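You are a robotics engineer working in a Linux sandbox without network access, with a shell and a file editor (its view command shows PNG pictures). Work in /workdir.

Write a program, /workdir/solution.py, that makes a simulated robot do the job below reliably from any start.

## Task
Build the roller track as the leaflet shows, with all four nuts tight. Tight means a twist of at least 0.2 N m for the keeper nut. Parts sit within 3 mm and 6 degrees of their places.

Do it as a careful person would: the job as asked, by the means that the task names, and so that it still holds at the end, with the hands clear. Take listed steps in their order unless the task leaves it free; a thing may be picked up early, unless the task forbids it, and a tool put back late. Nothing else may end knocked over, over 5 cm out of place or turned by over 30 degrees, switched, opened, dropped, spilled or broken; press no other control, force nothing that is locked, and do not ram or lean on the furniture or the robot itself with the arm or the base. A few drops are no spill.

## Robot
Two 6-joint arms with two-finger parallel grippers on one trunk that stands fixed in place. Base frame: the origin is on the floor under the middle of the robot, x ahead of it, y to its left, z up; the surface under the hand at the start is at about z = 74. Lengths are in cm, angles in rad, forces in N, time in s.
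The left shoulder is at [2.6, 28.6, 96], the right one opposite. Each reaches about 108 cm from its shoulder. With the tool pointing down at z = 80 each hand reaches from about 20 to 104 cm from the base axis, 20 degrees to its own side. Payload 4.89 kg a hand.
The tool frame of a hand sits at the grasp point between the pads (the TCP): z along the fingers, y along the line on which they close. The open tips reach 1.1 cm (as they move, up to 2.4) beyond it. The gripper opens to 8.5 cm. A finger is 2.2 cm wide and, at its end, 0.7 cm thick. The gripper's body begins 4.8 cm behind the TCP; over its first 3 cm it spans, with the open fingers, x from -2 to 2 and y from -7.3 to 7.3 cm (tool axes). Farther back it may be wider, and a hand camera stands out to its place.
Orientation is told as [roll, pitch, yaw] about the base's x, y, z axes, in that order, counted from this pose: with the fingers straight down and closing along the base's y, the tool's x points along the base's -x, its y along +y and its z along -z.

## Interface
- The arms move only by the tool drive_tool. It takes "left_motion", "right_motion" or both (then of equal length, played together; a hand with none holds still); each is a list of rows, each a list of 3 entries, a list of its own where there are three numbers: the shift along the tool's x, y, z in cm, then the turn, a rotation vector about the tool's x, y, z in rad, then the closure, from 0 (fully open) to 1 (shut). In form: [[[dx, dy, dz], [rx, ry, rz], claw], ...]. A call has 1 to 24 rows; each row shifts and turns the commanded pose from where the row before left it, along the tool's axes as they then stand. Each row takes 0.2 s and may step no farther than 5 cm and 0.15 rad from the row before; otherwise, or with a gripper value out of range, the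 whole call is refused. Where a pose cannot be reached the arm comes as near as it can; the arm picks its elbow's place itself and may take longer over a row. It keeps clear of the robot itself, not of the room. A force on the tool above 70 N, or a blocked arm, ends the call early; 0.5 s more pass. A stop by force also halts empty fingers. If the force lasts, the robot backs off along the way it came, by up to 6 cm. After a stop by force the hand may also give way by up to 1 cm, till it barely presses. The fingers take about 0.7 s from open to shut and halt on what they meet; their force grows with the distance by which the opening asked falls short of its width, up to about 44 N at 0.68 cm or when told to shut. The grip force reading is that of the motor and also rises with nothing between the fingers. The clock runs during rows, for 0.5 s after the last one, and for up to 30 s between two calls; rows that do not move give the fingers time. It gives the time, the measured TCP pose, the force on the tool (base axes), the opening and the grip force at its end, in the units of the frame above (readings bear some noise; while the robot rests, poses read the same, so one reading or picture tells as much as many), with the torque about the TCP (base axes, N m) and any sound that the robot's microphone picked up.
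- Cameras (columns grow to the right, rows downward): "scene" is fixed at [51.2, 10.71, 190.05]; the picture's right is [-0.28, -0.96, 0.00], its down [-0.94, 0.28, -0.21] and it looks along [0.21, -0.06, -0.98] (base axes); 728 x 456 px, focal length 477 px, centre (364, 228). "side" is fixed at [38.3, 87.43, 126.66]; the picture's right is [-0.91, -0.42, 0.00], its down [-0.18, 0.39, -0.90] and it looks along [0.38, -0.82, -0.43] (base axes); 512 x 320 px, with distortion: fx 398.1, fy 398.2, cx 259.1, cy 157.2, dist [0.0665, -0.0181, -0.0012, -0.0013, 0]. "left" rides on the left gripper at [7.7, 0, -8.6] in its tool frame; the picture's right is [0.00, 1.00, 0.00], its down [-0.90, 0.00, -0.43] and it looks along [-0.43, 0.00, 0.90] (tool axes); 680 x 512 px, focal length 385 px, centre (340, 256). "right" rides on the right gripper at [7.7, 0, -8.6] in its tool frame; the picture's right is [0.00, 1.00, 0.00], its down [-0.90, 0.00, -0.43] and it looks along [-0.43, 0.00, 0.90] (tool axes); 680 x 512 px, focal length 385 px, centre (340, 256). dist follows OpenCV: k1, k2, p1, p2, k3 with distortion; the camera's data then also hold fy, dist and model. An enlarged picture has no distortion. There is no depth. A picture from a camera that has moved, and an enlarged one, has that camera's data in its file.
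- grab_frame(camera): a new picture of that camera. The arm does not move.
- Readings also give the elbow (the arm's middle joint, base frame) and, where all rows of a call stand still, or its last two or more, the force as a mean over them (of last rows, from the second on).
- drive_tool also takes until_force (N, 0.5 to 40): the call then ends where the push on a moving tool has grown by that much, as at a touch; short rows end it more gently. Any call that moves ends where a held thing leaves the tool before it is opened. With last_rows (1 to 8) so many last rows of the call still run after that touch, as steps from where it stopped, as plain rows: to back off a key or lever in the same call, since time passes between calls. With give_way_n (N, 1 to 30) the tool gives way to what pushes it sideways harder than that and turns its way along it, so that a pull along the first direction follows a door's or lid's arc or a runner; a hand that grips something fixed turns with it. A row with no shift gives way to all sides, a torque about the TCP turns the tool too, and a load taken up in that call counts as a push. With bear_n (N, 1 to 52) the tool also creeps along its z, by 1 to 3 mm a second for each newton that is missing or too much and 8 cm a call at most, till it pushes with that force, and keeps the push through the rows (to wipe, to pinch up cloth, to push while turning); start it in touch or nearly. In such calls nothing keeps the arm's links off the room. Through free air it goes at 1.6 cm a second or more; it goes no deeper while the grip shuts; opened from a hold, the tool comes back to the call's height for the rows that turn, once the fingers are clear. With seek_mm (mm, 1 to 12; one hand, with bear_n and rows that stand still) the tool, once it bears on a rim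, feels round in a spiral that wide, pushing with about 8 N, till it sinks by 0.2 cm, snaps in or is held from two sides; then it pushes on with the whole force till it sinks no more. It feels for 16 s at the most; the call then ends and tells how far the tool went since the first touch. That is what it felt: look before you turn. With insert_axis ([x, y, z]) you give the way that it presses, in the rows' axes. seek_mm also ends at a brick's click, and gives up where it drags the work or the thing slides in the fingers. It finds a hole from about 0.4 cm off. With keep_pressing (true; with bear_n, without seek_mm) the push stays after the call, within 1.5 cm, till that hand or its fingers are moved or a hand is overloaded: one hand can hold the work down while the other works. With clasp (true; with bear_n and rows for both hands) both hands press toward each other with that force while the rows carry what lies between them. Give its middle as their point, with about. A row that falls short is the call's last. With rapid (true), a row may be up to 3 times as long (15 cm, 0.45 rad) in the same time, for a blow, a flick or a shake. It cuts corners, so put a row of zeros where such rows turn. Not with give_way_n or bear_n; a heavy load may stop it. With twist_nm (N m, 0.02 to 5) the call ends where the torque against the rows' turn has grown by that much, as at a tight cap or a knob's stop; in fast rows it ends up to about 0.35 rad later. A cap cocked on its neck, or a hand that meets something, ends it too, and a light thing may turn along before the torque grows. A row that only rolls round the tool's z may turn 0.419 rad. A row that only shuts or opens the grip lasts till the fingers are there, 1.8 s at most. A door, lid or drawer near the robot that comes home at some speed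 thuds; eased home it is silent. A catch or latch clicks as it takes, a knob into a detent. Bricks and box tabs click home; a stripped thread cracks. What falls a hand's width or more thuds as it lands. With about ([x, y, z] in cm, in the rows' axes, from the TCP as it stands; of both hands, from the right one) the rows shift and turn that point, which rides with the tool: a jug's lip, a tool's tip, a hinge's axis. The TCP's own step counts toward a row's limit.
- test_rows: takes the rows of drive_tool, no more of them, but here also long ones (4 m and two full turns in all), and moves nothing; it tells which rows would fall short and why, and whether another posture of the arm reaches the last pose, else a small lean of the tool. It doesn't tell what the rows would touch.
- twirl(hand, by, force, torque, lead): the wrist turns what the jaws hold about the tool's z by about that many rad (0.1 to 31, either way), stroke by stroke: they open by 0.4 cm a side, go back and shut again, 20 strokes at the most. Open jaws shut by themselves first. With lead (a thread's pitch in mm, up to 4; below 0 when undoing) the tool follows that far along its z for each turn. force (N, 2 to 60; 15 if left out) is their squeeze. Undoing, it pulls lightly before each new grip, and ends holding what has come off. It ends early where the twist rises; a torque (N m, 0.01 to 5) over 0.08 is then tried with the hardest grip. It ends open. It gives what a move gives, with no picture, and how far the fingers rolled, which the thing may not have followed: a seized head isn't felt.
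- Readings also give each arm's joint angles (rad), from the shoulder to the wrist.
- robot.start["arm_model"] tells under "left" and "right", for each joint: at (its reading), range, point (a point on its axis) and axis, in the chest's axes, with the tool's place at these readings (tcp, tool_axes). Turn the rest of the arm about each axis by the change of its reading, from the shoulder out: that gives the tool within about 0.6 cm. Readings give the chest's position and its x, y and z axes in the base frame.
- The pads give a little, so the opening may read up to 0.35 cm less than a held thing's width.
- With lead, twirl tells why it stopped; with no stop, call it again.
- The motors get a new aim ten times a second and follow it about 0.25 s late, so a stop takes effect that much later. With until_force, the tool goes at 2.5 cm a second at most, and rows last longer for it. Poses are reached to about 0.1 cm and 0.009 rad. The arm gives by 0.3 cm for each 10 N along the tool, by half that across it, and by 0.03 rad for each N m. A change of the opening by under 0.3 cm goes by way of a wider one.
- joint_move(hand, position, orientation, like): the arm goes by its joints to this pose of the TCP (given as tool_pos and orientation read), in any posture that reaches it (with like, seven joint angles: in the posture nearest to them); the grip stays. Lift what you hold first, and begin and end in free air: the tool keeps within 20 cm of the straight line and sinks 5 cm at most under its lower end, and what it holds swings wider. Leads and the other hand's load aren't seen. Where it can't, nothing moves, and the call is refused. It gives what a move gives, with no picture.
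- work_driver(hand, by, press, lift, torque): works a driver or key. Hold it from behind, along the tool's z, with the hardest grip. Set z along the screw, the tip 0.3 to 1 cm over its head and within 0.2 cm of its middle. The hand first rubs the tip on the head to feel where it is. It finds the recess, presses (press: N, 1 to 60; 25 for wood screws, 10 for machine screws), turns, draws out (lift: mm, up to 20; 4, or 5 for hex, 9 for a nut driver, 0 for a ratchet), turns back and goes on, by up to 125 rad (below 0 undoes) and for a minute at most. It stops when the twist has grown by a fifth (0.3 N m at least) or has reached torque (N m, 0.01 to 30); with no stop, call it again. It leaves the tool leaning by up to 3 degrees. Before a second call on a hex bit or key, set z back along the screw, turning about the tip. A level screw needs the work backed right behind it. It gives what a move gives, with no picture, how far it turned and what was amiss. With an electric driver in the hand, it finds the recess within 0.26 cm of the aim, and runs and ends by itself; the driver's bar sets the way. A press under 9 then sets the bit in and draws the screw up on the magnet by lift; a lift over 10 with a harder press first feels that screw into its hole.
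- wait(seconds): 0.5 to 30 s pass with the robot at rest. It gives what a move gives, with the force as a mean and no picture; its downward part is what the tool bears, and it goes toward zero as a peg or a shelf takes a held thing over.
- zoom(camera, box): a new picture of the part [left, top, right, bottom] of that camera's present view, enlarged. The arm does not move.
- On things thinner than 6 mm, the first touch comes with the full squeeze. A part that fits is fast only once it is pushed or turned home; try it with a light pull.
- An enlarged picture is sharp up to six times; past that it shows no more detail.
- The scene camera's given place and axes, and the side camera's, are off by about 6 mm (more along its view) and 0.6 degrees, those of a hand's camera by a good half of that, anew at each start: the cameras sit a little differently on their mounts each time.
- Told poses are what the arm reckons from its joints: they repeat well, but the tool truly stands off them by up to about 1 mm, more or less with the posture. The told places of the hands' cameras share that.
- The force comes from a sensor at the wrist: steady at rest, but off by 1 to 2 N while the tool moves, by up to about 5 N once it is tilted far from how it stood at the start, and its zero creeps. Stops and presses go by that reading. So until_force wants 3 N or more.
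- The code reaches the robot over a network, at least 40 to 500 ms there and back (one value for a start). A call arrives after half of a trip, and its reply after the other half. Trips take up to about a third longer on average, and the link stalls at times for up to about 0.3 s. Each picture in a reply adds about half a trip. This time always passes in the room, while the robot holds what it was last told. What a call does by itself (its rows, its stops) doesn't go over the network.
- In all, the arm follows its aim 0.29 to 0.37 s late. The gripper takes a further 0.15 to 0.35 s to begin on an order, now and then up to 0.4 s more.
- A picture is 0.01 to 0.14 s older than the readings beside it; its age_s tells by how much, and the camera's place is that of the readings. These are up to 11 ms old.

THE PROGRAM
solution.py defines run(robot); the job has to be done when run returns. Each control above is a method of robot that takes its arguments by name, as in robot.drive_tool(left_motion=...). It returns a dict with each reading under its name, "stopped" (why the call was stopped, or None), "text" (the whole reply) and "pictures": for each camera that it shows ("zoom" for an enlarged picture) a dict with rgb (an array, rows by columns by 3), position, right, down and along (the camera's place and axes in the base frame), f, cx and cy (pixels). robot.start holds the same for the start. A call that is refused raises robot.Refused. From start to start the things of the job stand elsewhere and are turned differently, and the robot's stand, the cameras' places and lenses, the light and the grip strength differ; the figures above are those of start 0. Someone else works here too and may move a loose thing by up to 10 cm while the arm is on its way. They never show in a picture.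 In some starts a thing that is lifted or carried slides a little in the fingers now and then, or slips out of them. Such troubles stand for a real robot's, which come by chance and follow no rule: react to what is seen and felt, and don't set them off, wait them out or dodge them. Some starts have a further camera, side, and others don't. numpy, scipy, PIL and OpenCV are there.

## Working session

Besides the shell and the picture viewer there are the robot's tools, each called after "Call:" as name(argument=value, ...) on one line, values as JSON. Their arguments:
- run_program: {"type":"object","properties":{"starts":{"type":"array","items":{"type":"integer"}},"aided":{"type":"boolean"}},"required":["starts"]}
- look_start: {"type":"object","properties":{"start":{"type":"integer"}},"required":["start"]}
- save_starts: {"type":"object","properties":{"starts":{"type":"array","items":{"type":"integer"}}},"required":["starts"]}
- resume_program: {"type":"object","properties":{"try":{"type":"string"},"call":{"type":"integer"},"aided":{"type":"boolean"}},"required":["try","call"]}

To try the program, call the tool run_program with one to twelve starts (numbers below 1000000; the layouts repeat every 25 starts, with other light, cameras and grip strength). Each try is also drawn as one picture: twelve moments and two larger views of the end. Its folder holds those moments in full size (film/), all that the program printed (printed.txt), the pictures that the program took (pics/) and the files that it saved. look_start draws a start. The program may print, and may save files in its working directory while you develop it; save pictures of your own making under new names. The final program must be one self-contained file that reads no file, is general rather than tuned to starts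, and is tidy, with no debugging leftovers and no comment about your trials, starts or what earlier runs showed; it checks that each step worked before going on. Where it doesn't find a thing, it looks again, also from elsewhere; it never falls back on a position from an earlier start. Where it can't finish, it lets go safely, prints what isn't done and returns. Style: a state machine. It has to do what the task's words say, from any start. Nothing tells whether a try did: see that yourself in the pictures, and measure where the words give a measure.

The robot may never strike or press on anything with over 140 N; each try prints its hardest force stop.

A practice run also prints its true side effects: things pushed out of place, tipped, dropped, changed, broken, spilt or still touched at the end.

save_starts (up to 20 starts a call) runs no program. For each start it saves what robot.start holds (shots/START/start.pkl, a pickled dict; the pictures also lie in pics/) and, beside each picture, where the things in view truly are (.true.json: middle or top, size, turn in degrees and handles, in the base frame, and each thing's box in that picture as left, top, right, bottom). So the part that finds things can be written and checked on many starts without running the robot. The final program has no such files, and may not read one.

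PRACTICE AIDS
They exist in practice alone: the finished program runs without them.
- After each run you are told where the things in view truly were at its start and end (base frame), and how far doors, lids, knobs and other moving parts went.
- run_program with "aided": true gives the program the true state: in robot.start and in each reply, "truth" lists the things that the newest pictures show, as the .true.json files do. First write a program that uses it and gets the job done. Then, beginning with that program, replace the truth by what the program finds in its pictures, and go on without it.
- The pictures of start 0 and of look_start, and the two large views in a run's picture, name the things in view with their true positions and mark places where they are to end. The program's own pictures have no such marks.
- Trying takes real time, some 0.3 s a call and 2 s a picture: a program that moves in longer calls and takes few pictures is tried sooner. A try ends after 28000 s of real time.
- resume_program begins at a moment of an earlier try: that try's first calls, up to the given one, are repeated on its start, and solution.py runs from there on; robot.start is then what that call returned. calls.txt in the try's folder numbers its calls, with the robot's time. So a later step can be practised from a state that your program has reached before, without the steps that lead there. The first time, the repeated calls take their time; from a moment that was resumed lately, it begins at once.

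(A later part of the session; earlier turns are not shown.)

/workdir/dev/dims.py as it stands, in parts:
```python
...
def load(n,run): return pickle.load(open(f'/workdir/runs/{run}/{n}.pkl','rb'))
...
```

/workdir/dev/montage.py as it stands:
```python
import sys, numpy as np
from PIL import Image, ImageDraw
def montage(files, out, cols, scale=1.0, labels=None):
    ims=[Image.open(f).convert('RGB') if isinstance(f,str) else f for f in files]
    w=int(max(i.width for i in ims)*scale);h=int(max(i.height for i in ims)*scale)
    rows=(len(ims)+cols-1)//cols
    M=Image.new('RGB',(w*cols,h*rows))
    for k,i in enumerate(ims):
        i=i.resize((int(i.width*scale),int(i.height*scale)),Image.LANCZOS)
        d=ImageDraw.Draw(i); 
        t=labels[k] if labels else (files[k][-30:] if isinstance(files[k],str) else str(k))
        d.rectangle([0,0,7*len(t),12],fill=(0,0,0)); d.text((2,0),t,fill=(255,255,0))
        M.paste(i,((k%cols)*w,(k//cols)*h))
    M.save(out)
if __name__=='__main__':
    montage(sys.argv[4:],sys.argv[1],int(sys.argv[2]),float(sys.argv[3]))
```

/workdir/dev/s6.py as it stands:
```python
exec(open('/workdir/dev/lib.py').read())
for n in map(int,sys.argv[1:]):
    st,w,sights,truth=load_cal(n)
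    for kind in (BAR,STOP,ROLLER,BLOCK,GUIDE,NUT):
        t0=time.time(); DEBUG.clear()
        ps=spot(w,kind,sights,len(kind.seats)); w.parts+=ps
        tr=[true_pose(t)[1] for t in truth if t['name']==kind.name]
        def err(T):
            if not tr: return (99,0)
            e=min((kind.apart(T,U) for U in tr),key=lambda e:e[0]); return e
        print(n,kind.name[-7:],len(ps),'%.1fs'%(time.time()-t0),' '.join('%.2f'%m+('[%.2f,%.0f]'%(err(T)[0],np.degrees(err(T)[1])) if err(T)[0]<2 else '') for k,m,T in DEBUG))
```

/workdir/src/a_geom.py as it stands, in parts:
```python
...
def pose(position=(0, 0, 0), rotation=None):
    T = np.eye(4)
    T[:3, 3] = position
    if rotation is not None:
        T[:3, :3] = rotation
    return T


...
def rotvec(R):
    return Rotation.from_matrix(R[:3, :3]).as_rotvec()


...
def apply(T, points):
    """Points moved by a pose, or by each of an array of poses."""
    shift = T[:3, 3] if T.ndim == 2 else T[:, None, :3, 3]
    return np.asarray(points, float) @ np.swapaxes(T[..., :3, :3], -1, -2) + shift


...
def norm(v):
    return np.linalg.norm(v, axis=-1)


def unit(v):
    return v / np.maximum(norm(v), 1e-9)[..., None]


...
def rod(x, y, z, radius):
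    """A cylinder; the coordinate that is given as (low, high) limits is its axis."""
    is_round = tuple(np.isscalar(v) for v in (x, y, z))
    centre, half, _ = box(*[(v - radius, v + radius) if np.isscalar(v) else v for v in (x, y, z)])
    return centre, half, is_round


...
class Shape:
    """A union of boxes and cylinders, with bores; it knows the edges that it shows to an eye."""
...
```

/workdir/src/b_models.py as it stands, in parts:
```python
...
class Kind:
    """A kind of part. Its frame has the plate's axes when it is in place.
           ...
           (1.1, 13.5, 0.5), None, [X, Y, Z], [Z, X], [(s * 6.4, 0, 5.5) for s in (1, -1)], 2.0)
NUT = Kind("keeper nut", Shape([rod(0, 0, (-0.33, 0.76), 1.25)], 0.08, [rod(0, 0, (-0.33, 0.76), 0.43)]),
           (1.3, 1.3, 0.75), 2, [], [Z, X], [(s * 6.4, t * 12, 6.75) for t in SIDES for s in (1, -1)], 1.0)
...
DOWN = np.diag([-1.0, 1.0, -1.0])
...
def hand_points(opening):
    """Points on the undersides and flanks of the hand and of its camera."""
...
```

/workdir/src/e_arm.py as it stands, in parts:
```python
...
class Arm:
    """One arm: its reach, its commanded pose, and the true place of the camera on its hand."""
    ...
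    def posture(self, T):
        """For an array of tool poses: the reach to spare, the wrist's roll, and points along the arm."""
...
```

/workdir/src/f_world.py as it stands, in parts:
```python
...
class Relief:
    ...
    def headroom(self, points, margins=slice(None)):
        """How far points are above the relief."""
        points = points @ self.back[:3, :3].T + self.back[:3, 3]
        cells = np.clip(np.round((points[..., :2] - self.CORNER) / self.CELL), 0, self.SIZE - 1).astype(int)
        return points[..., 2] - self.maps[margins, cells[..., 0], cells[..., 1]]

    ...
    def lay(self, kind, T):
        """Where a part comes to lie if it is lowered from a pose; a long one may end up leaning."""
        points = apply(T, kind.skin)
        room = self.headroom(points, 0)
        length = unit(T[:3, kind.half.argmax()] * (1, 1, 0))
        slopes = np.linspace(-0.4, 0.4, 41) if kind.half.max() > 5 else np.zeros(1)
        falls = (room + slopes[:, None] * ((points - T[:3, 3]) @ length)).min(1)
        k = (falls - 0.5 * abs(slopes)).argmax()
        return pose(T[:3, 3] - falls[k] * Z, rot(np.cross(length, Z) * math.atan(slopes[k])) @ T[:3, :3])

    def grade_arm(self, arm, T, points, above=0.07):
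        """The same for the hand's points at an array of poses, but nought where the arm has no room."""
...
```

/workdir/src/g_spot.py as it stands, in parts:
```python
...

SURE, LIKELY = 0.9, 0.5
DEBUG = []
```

View /workdir/dev/m1.png

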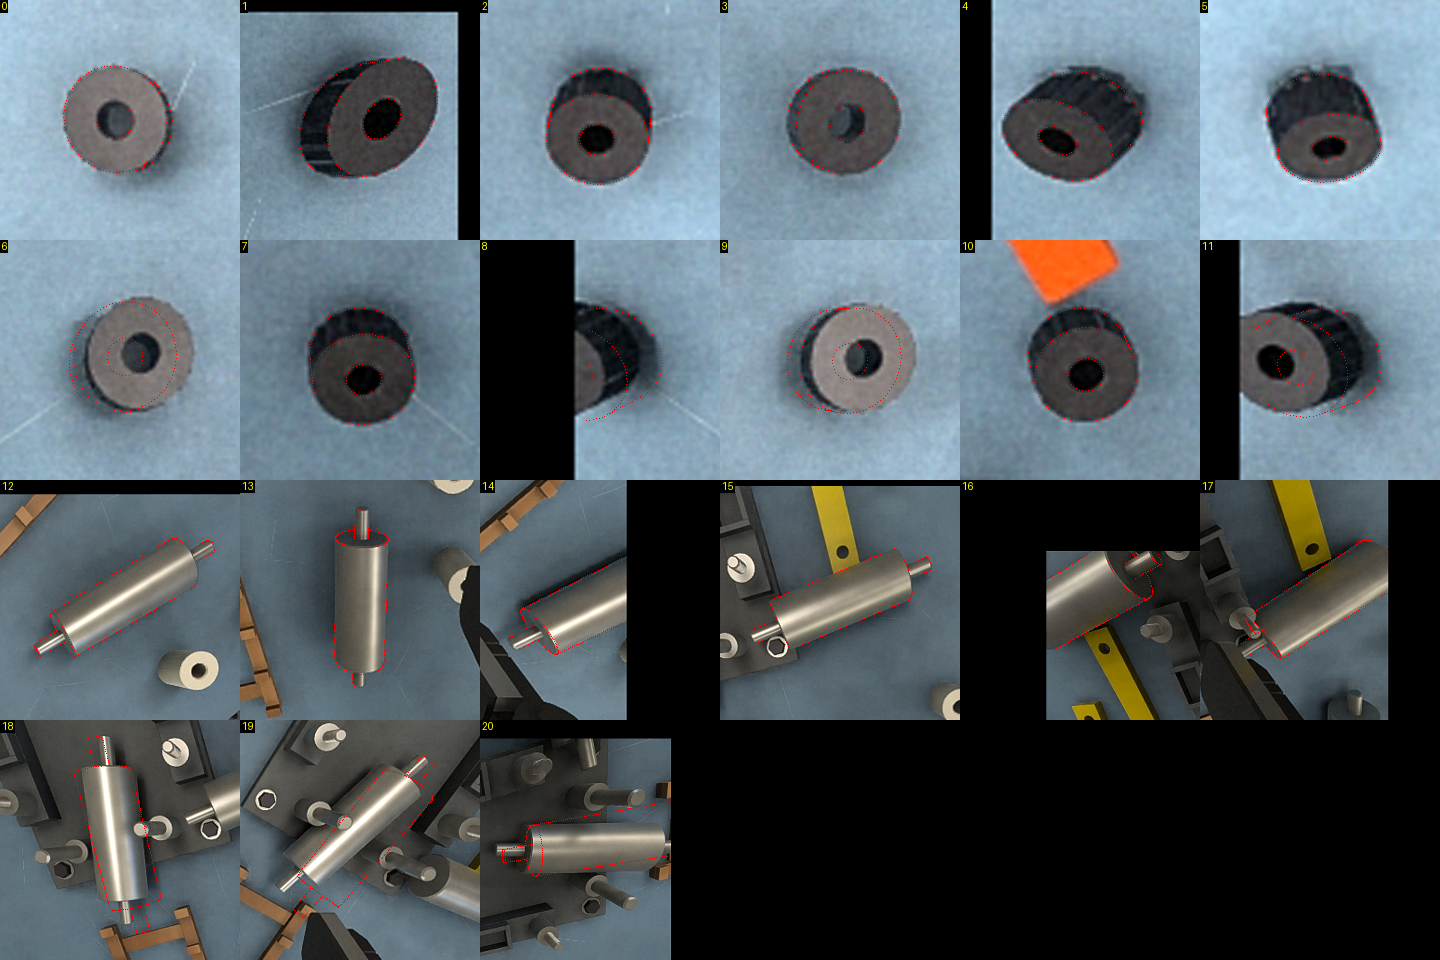

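```bash
cd /workdir; python - <<'EOF'
s=open('src/b_models.py').read()
s=s.replace('''NUT = Kind("keeper nut", Shape([rod(0, 0, (-0.33, 0.76), 1.25)], 0.08, [rod(0, 0, (-0.33, 0.76), 0.43)]),''','''NUT = Kind("keeper nut", Shape([rod(0, 0, (-0.33, 0.76), 1.25), rod(0, 0, (-0.75, -0.33), 0.8)], 0.08,
                               [rod(0, 0, (-0.75, 0.76), 0.43)]),''')
open('src/b_models.py','w').write(s)
s=open('src/f_world.py').read()
s=s.replace('''        points = apply(T, kind.skin)
        room = self.headroom(points, 0)
        length = unit(T[:3, kind.half.argmax()] * (1, 1, 0))
        slopes = np.linspace(-0.4, 0.4, 41) if kind.half.max() > 5 else np.zeros(1)
        falls = (room + slopes[:, None] * ((points - T[:3, 3]) @ length)).min(1)
''','''        length = unit(T[:3, kind.half.argmax()] * (1, 1, 0))
        offsets = kind.skin @ T[:3, :3].T
        along = offsets @ length
        narrowed = offsets * (0.5, 0.5, 1) + 0.45 * along[:, None] * length
        slopes = np.linspace(-0.4, 0.4, 41) if kind.half.max() > 5 else np.zeros(1)
        falls = (self.headroom(T[:3, 3] + narrowed, 0) + slopes[:, None] * along).min(1)
''')
open('src/f_world.py','w').write(s)
s=open('src/g_spot.py').read()
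s=s.replace("SURE, LIKELY = 0.9, 0.5","SURE, LIKELY = 0.68, 0.5")
open('src/g_spot.py','w').write(s)
EOF
python dev/s6.py 1 2 3 4 5 6 > dev/o1.txt & python dev/s6.py 7 9 10 11 12 13 > dev/o2.txt; wait; cat dev/o1.txt dev/o2.txt
```

```text
1 per bar 2 3.7s 0.86[0.03,0] 0.91[0.07,0]
1 th stop 1 1.7s 0.93[0.02,1]
1  roller 3 1.7s 0.77[0.09,0] 0.73[0.11,0] 0.75[0.12,0]
1 g block 6 7.9s 0.80[0.02,1] 0.71[0.03,4] 0.78[0.06,1] 0.86[0.05,1] 0.80[0.05,1] 0.74[0.08,0]
1  roller 2 1.5s 0.94[0.03,0] 0.92[0.07,0]
1 per nut 4 3.5s 0.92 0.91[0.10,0] 0.87[0.09,0] 0.90
2 per bar 2 3.5s 0.93[0.02,0] 0.95[0.09,0]
2 th stop 1 2.4s 0.50[1.62,43] 0.93[0.06,1]
2  roller 3 3.2s 0.67[0.07,0] 0.66[0.48,89] 0.80[0.04,0] 0.00 0.33 0.09 0.13 0.15 0.17 0.26 0.12 0.12
2 g block 6 7.3s 0.86[0.07,0] 0.88[0.08,0] 0.85[0.06,0] 0.86[0.09,0] 0.85[0.07,0] 0.00 0.89[0.05,1]
2  roller 2 1.7s 0.95[0.10,0] 0.89[0.08,0]
2 per nut 4 3.2s 0.95 0.92 0.92[0.11,0] 0.93[0.16,0]
3 per bar 2 6.7s 0.67[0.07,0] 0.90[0.09,0] 0.12 0.12 0.18 0.22 0.15 0.25 0.13 0.17
3 th stop 1 1.7s 0.94[0.09,0]
3  roller 3 3.8s 0.68[0.13,0] 0.81[0.11,6] 0.61[0.12,0] 0.00 0.28 0.31 0.17 0.17 0.00 0.20 0.23 0.00
3 g block 6 18.0s 0.76[0.12,1] 0.65[0.16,1] 0.82[0.05,1] 0.83[0.07,0] 0.00 0.76[0.18,2] 0.00 0.71[0.07,1] 0.32 0.12 0.00 0.25 0.17 0.25 0.28 0.00 0.26 0.11
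3  roller 2 1.8s 0.87[0.14,0] 0.90[0.12,0]
3 per nut 4 4.9s 0.91[0.11,0] 0.93[0.10,0] 0.91 -0.05 0.18 0.77
4 per bar 2 4.3s 0.97[0.12,0] 0.95[0.13,0]
4 th stop 1 1.9s 0.93[0.09,0]
4  roller 2 3.0s 0.63[0.20,0] 0.52 0.30 0.00 0.00 0.00 0.18 0.00 0.40 0.10 0.58 0.00
4 g block 6 11.4s 0.88[0.07,0] 0.81[0.07,0] 0.87[0.07,0] 0.89[0.07,1] 0.83[0.11,0] 0.88[0.08,0]
4  roller 2 5.7s 0.56[0.10,0] 0.58 0.00 0.42[1.27,90] 0.00 0.30 0.00 0.28 0.35 0.24
4 per nut 4 3.8s 0.96 0.91[0.10,0] 0.87 0.93[0.08,0]
5 per bar 2 3.8s 0.88[0.07,0] 0.77[0.08,0]
5 th stop 1 1.5s 0.94[0.16,1]
5  roller 3 4.4s 0.58[0.08,1] 0.84[0.07,4] 0.80[0.09,0] 0.00 0.25 0.23 0.30 0.26 0.00 0.20 0.00 0.25
5 g block 6 7.8s 0.83[0.10,1] 0.86[0.10,1] 0.80[0.16,0] 0.87[0.15,1] 0.89[0.13,0] 0.00 0.78[0.08,0]
5  roller 2 1.6s 0.83[0.06,0] 0.97[0.07,0]
5 per nut 4 3.4s 0.94[0.10,0] 0.20 0.95[0.12,0] 0.90 0.92
6 per bar 2 3.2s 0.92[0.06,0] 0.90[0.07,0]
6 th stop 1 1.5s 0.95[0.05,1]
6  roller 3 2.8s 0.71[0.10,0] 0.77[0.09,0] 0.66[0.06,0] 0.00 0.12 0.25 0.24 0.06 0.16 0.16 0.40 0.12
6 g block 6 6.9s 0.79[0.06,0] 0.93[0.09,1] 0.75[0.11,0] 0.73[0.12,1] 0.77[0.11,0] 0.84[0.08,0]
6  roller 2 1.6s 0.94[0.07,0] 0.93[0.04,0]
6 per nut 4 2.9s 0.90 0.96[0.17,0] 0.72[0.07,0] 0.96
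7 per bar 2 4.1s 0.70[0.16,0] 0.85[0.06,0]
7 th stop 1 1.8s 0.87[0.09,2]
7  roller 3 1.6s 0.73[0.12,0] 0.70[0.06,0] 0.85[0.08,4]
7 g block 6 8.1s 0.79[0.07,0] 0.85[0.06,1] 0.84[0.03,0] 0.88[0.12,1] 0.00 0.82[0.04,0] 0.32 0.00 0.00 0.73[0.08,2]
7  roller 2 1.6s 0.93[0.08,0] 0.92[0.13,0]
7 per nut 4 4.0s 0.92 0.13 0.94 0.16 0.91[0.05,0] 0.95[0.13,0]
9 per bar 2 3.6s 0.86[0.10,1] 0.85[0.11,0]
9 th stop 1 1.7s 0.92[0.01,0]
9  roller 3 1.5s 0.78[0.11,0] 0.80[0.06,1] 0.75[0.11,0]
9 g block 6 8.0s 0.85[0.07,1] 0.87[0.05,0] 0.00 0.78[0.10,0] 0.82[0.09,0] 0.88[0.06,0] 0.00 0.80[0.06,0]
9  roller 2 1.6s 0.90[0.07,0] 0.98[0.04,0]
9 per nut 4 3.4s 0.95[0.10,0] 0.91[0.08,0] 0.91 0.92
10 per bar 2 3.6s 0.80[0.11,0] 0.73[0.06,0]
10 th stop 1 1.5s 0.95[0.07,1]
10  roller 3 1.5s 0.80[0.10,0] 0.68[0.11,0] 0.82[0.13,0]
10 g block 6 9.9s 0.86[0.17,0] 0.85[0.10,0] 0.84[0.10,0] 0.87[0.12,0] 0.00 0.84[0.07,0] 0.91[0.11,1]
10  roller 2 2.2s 0.96[0.10,0] 0.99[0.12,0]
10 per nut 4 5.2s 0.30 0.96 0.95 0.95[0.15,0] 0.95[0.13,0]
11 per bar 2 4.5s 0.90[0.07,0] 0.87[0.06,0]
11 th stop 1 2.0s 0.88[0.06,0]
11  roller 3 2.9s 0.71[0.07,0] 0.74[0.16,0] 0.55[0.29,3] 0.00 0.00 0.36 0.16 0.10 0.10 0.10 0.10 0.10
11 g block 6 10.3s 0.79[0.10,1] 0.98[0.05,0] 0.88[0.04,0] 0.85[0.06,1] 0.88[0.11,0] 0.82[0.10,0]
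11  roller 2 1.5s 0.97[0.10,0] 0.93[0.08,0]
11 per nut 4 3.9s 0.07 0.95 0.94 0.94[0.13,0] 0.95[0.12,0]
12 per bar 2 3.7s 0.89[0.03,0] 0.94[0.05,0]
12 th stop 1 1.9s 0.94[0.10,1]
12  roller 3 1.8s 0.77[0.07,0] 0.85[0.02,7] 0.00 0.79[0.11,1]
12 g block 6 8.5s 0.84[0.07,0] 0.84[0.04,0] 0.84[0.05,0] 0.87[0.08,1] 0.82[0.04,0] 0.82[0.04,1]
12  roller 2 1.4s 0.90[0.05,0] 0.87[0.06,0]
12 per nut 4 3.8s 0.95[0.12,0] 0.18 0.92 0.92 0.31 0.88[0.15,0]
13 per bar 2 3.3s 0.87[0.09,0] 0.86[0.12,0]
13 th stop 1 1.4s 0.86[0.11,1]
13  roller 3 1.4s 0.81[0.08,0] 0.86[0.09,0] 0.78[0.08,0]
13 g block 6 6.8s 0.78[0.10,0] 0.81[0.10,1] 0.97[0.11,0] 0.81[0.06,0] 0.73[0.08,1] 0.91[0.11,2]
13  roller 2 1.5s 0.98[0.07,0] 0.00 0.06 0.96[0.08,0]
13 per nut 4 3.2s 0.90[0.16,0] 0.87 0.96 0.94[0.13,0]
```

```bash
cd /workdir; tail -12 runs/006_start4/printed.txt | cut -c1-220; echo; tail -14 runs/006_start13/printed.txt | cut -c1-220; cat > dev/s8.py <<'EOF'
exec(open('/workdir/dev/lib.py').read())
for n in (4,13,1):
    st,plate,leaf,log,truth=pickle.load(open(f'/workdir/runs/006_start{n}/survey.pkl','rb'))
    L,R=Arm(None,dict(st),'left'),Arm(None,dict(st),'right')
    park=pose(R.base+(42,4,12),DOWN)
    def pts(a,T):
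        j=a.posture(T[None])[2][0]; return np.vstack([T[:3,3],(T[:3,3]+j[0])/2,j])
    for l in log:
        if l[0]=='left':
            d=norm(pts(L,l[1])[:,None]-pts(R,park)); print(n,l[1][:3,3],d.min().round(1),np.unravel_index(d.argmin(),d.shape))
print(L.base,R.base)
for y in (12,7,-12,-17,0,-5):
    for z in (77,79,82):
        T=pose((91.4,y,z),DOWN)[None]; print(y,z,L.posture(T)[0],R.posture(T)[0])
print(len(hand_points(3.0)))
pl=pickle.load(open('/workdir/dev/plates.pkl','rb'))
print([(k,np.round(v[:2,3]),round(rotvec(v)[2],2)) for k,v in (pl.items() if isinstance(pl,dict) else enumerate(pl))])
EOF
python dev/s8.py
```

```text
right [ 55.3 -44.1  94.7] 4 True [-0.06 -0.1   0.05] [ 0.002 -0.001  0.002] roll [1.67] 1.674 26.8 None
right [ 78.1 -65.3  94.7] 9 True [0.07 0.05 0.06] [ 0.002  0.001 -0.001] roll [0.51] 0.513 29.6 None
right [ 48. -38. 108.] 10 True [ 0.09 -0.01  0.02] [ 0.003 -0.004 -0.002] roll [-0.23] -0.23 32.5 None
left [ 63.8 -40.6  87.1] 19 True [ 0.26 -0.04  0.09] [-0.004  0.007  0.004] roll [0.2] -0.201 37.2 None
left [ 69.5 -39.1  87.1] 6 True [-0.02  0.09  0.04] [ 0.004 -0.004 -0.001] roll [0.78] -0.777 39.4 None
left [ 59.6 -44.8  87.1] 11 True [-1.48  3.39  1.3 ] [0.218 0.079 0.28 ] roll [-0.33] -0.033 41.8 None
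left [ 48.  38. 108.] 19 True [-14.95 -80.31  20.76] [ 0.28  -0.605  0.848] roll [0.23] -0.033 43.0 None
right [ 76.7 -27.5  94.7] 8 True [32.59 -2.76 -6.66] [-0.027 -0.208  0.259] roll [-0.22] -0.229 44.0 None
right [ 92.2 -42.8  94.7] 11 True [20.36 40.72 -9.24] [-0.109 -0.19   1.041] roll [-1.15] -0.229 45.1 None
right [ 98.4 -30.4  92.3] 12 True [ 42.29   5.69 -32.01] [0.045 0.347 0.257] roll [-0.29] -0.229 46.3 None
right [ 90.4 -10.5  94.7] 20 True [ -7.53  49.43 -15.2 ] [-0.246 -0.102  2.344] roll [-2.11] -0.229 47.4 None
16 things

right [ 58.7 -59.6  91.9] 13 True [ 0.03 -0.1  -0.07] [-0.005 -0.002 -0.002] roll [-1.61] -1.616 18.1 None
right [ 59.8 -57.8  91.9] 26 True [-0.02 -0.01 -0.08] [-0.002  0.002 -0.   ] roll [1.57] 1.567 24.9 None
right [ 50.8 -46.6  94.7] 4 True [-0.08  0.08 -0.08] [-0.003 -0.003 -0.   ] roll [1.57] 1.571 26.6 None
right [ 73.4 -67.9  94.7] 9 True [-0.02  0.03  0.02] [ 0.001  0.004 -0.005] roll [0.45] 0.449 29.3 None
right [ 48. -38. 108.] 10 True [ 0.05 -0.08 -0.05] [0.002 0.    0.002] roll [-0.23] -0.229 32.2 None
left [ 59.2 -43.2  87.1] 19 True [0.08 0.1  0.1 ] [-0.002 -0.002 -0.   ] roll [0.15] -0.15 37.5 None
left [ 65.  -41.6  87.1] 6 True [-0.12  0.03  0.08] [0.001 0.001 0.004] roll [0.72] -0.726 40.5 None
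left [ 55.1 -47.4  87.1] 11 True [-2.23  5.09  2.03] [0.344 0.099 0.421] roll [-0.38] -0.178 42.7 None
left [ 48.  38. 108.] 20 True [-0.26  0.08  0.17] [ 0.007 -0.005  0.003] roll [0.23] -0.236 47.6 None
right [ 72.2 -30.1  94.7] 7 True [ 0.1  -0.09 -0.14] [-0.007  0.001 -0.001] roll [-0.26] -0.264 50.6 None
right [ 88.5 -46.8  94.7] 6 True [ 0.04 -0.09 -0.02] [-0.004 -0.001 -0.007] roll [-0.2] -0.213 52.8 None
right [ 97.1 -32.2  93.7] 4 True [-0.04  0.01 -0.08] [-0.     0.002 -0.   ] roll [-0.31] -0.312 54.7 None
right [ 87.  -12.7  94.7] 11 True [ 0.01 -0.04  0.03] [ 0.001 -0.005  0.004] roll [-1.32] -1.318 58.7 None
16 things
4 [ 63.7  -40.49  86.82] 14.0 (np.int64(2), np.int64(0))
4 [ 69.6  -39.1   87.05] 25.7 (np.int64(1), np.int64(0))
4 [ 63.01 -42.82  87.09] 8.5 (np.int64(2), np.int64(0))
13 [ 59.33 -43.13  86.94] 10.0 (np.int64(2), np.int64(0))
13 [ 64.98 -41.78  87.09] 21.2 (np.int64(1), np.int64(0))
13 [ 60.21 -44.45  87.05] 8.2 (np.int64(2), np.int64(0))
1 [85.51  0.29 91.67] 50.3 (np.int64(3), np.int64(1))
1 [87.55  3.63 91.53] 57.4 (np.int64(3), np.int64(1))
1 [83.88 -2.78 91.43] 43.8 (np.int64(3), np.int64(1))
1 [75.32 21.29 94.72] 66.6 (np.int64(0), np.int64(0))
1 [96.53 21.   94.66] 72.3 (np.int64(3), np.int64(1))
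1 [96.37 43.66 94.77] 86.2 (np.int64(9), np.int64(3))
1 [73.36 43.7  94.7 ] 82.4 (np.int64(3), np.int64(1))
[ 6.   42.   95.99] [  6.   -42.    95.99]
12 77 [1.761] [-8.848]
12 79 [1.605] [-8.986]
12 82 [1.278] [-9.274]
7 77 [-0.033] [-6.248]
7 79 [-0.185] [-6.389]
7 82 [-0.504] [-6.686]
-12 77 [-8.848] [1.761]
-12 79 [-8.986] [1.605]
-12 82 [-9.274] [1.278]
-17 77 [-11.626] [3.307]
-17 79 [-11.759] [3.148]
-17 82 [-12.039] [2.815]
0 77 [-2.932] [-2.932]
0 79 [-3.079] [-3.079]
0 82 [-3.388] [-3.388]
-5 77 [-5.26] [-0.816]
-5 79 [-5.403] [-0.967]
-5 82 [-5.704] [-1.283]
383
[(0, array([84.,  0.]), np.float64(-0.0)), (1, array([87., -4.]), np.float64(-0.0)), (2, array([83.,  0.]), np.float64(-0.02)), (3, array([86., -0.]), np.float64(0.0)), (4, array([ 67., -53.]), np.float64(-0.79)), (5, array([87.,  1.]), np.float64(-0.0)), (6, array([85., -5.]), np.float64(0.01)), (7, array([86., -1.]), np.float64(-0.0)), (8, array([ 85., -20.]), np.float64(0.01)), (9, array([85.,  1.]), np.float64(0.0)), (10, array([85., -5.]), np.float64(0.0)), (11, array([85.,  0.]), np.float64(-0.0)), (12, array([87., -2.]), np.float64(0.01)), (13, array([ 62., -56.]), np.float64(-0.79)), (14, array([ 84., -10.]), np.float64(-0.01)), (15, array([84.,  0.]), np.float64(0.02)), (16, array([85., -0.]), np.float64(-0.0)), (17, array([ 85., -10.]), np.float64(0.0)), (18, array([84.,  0.]), np.float64(0.0)), (19, array([ 85., -10.]), np.float64(-0.0))]
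```

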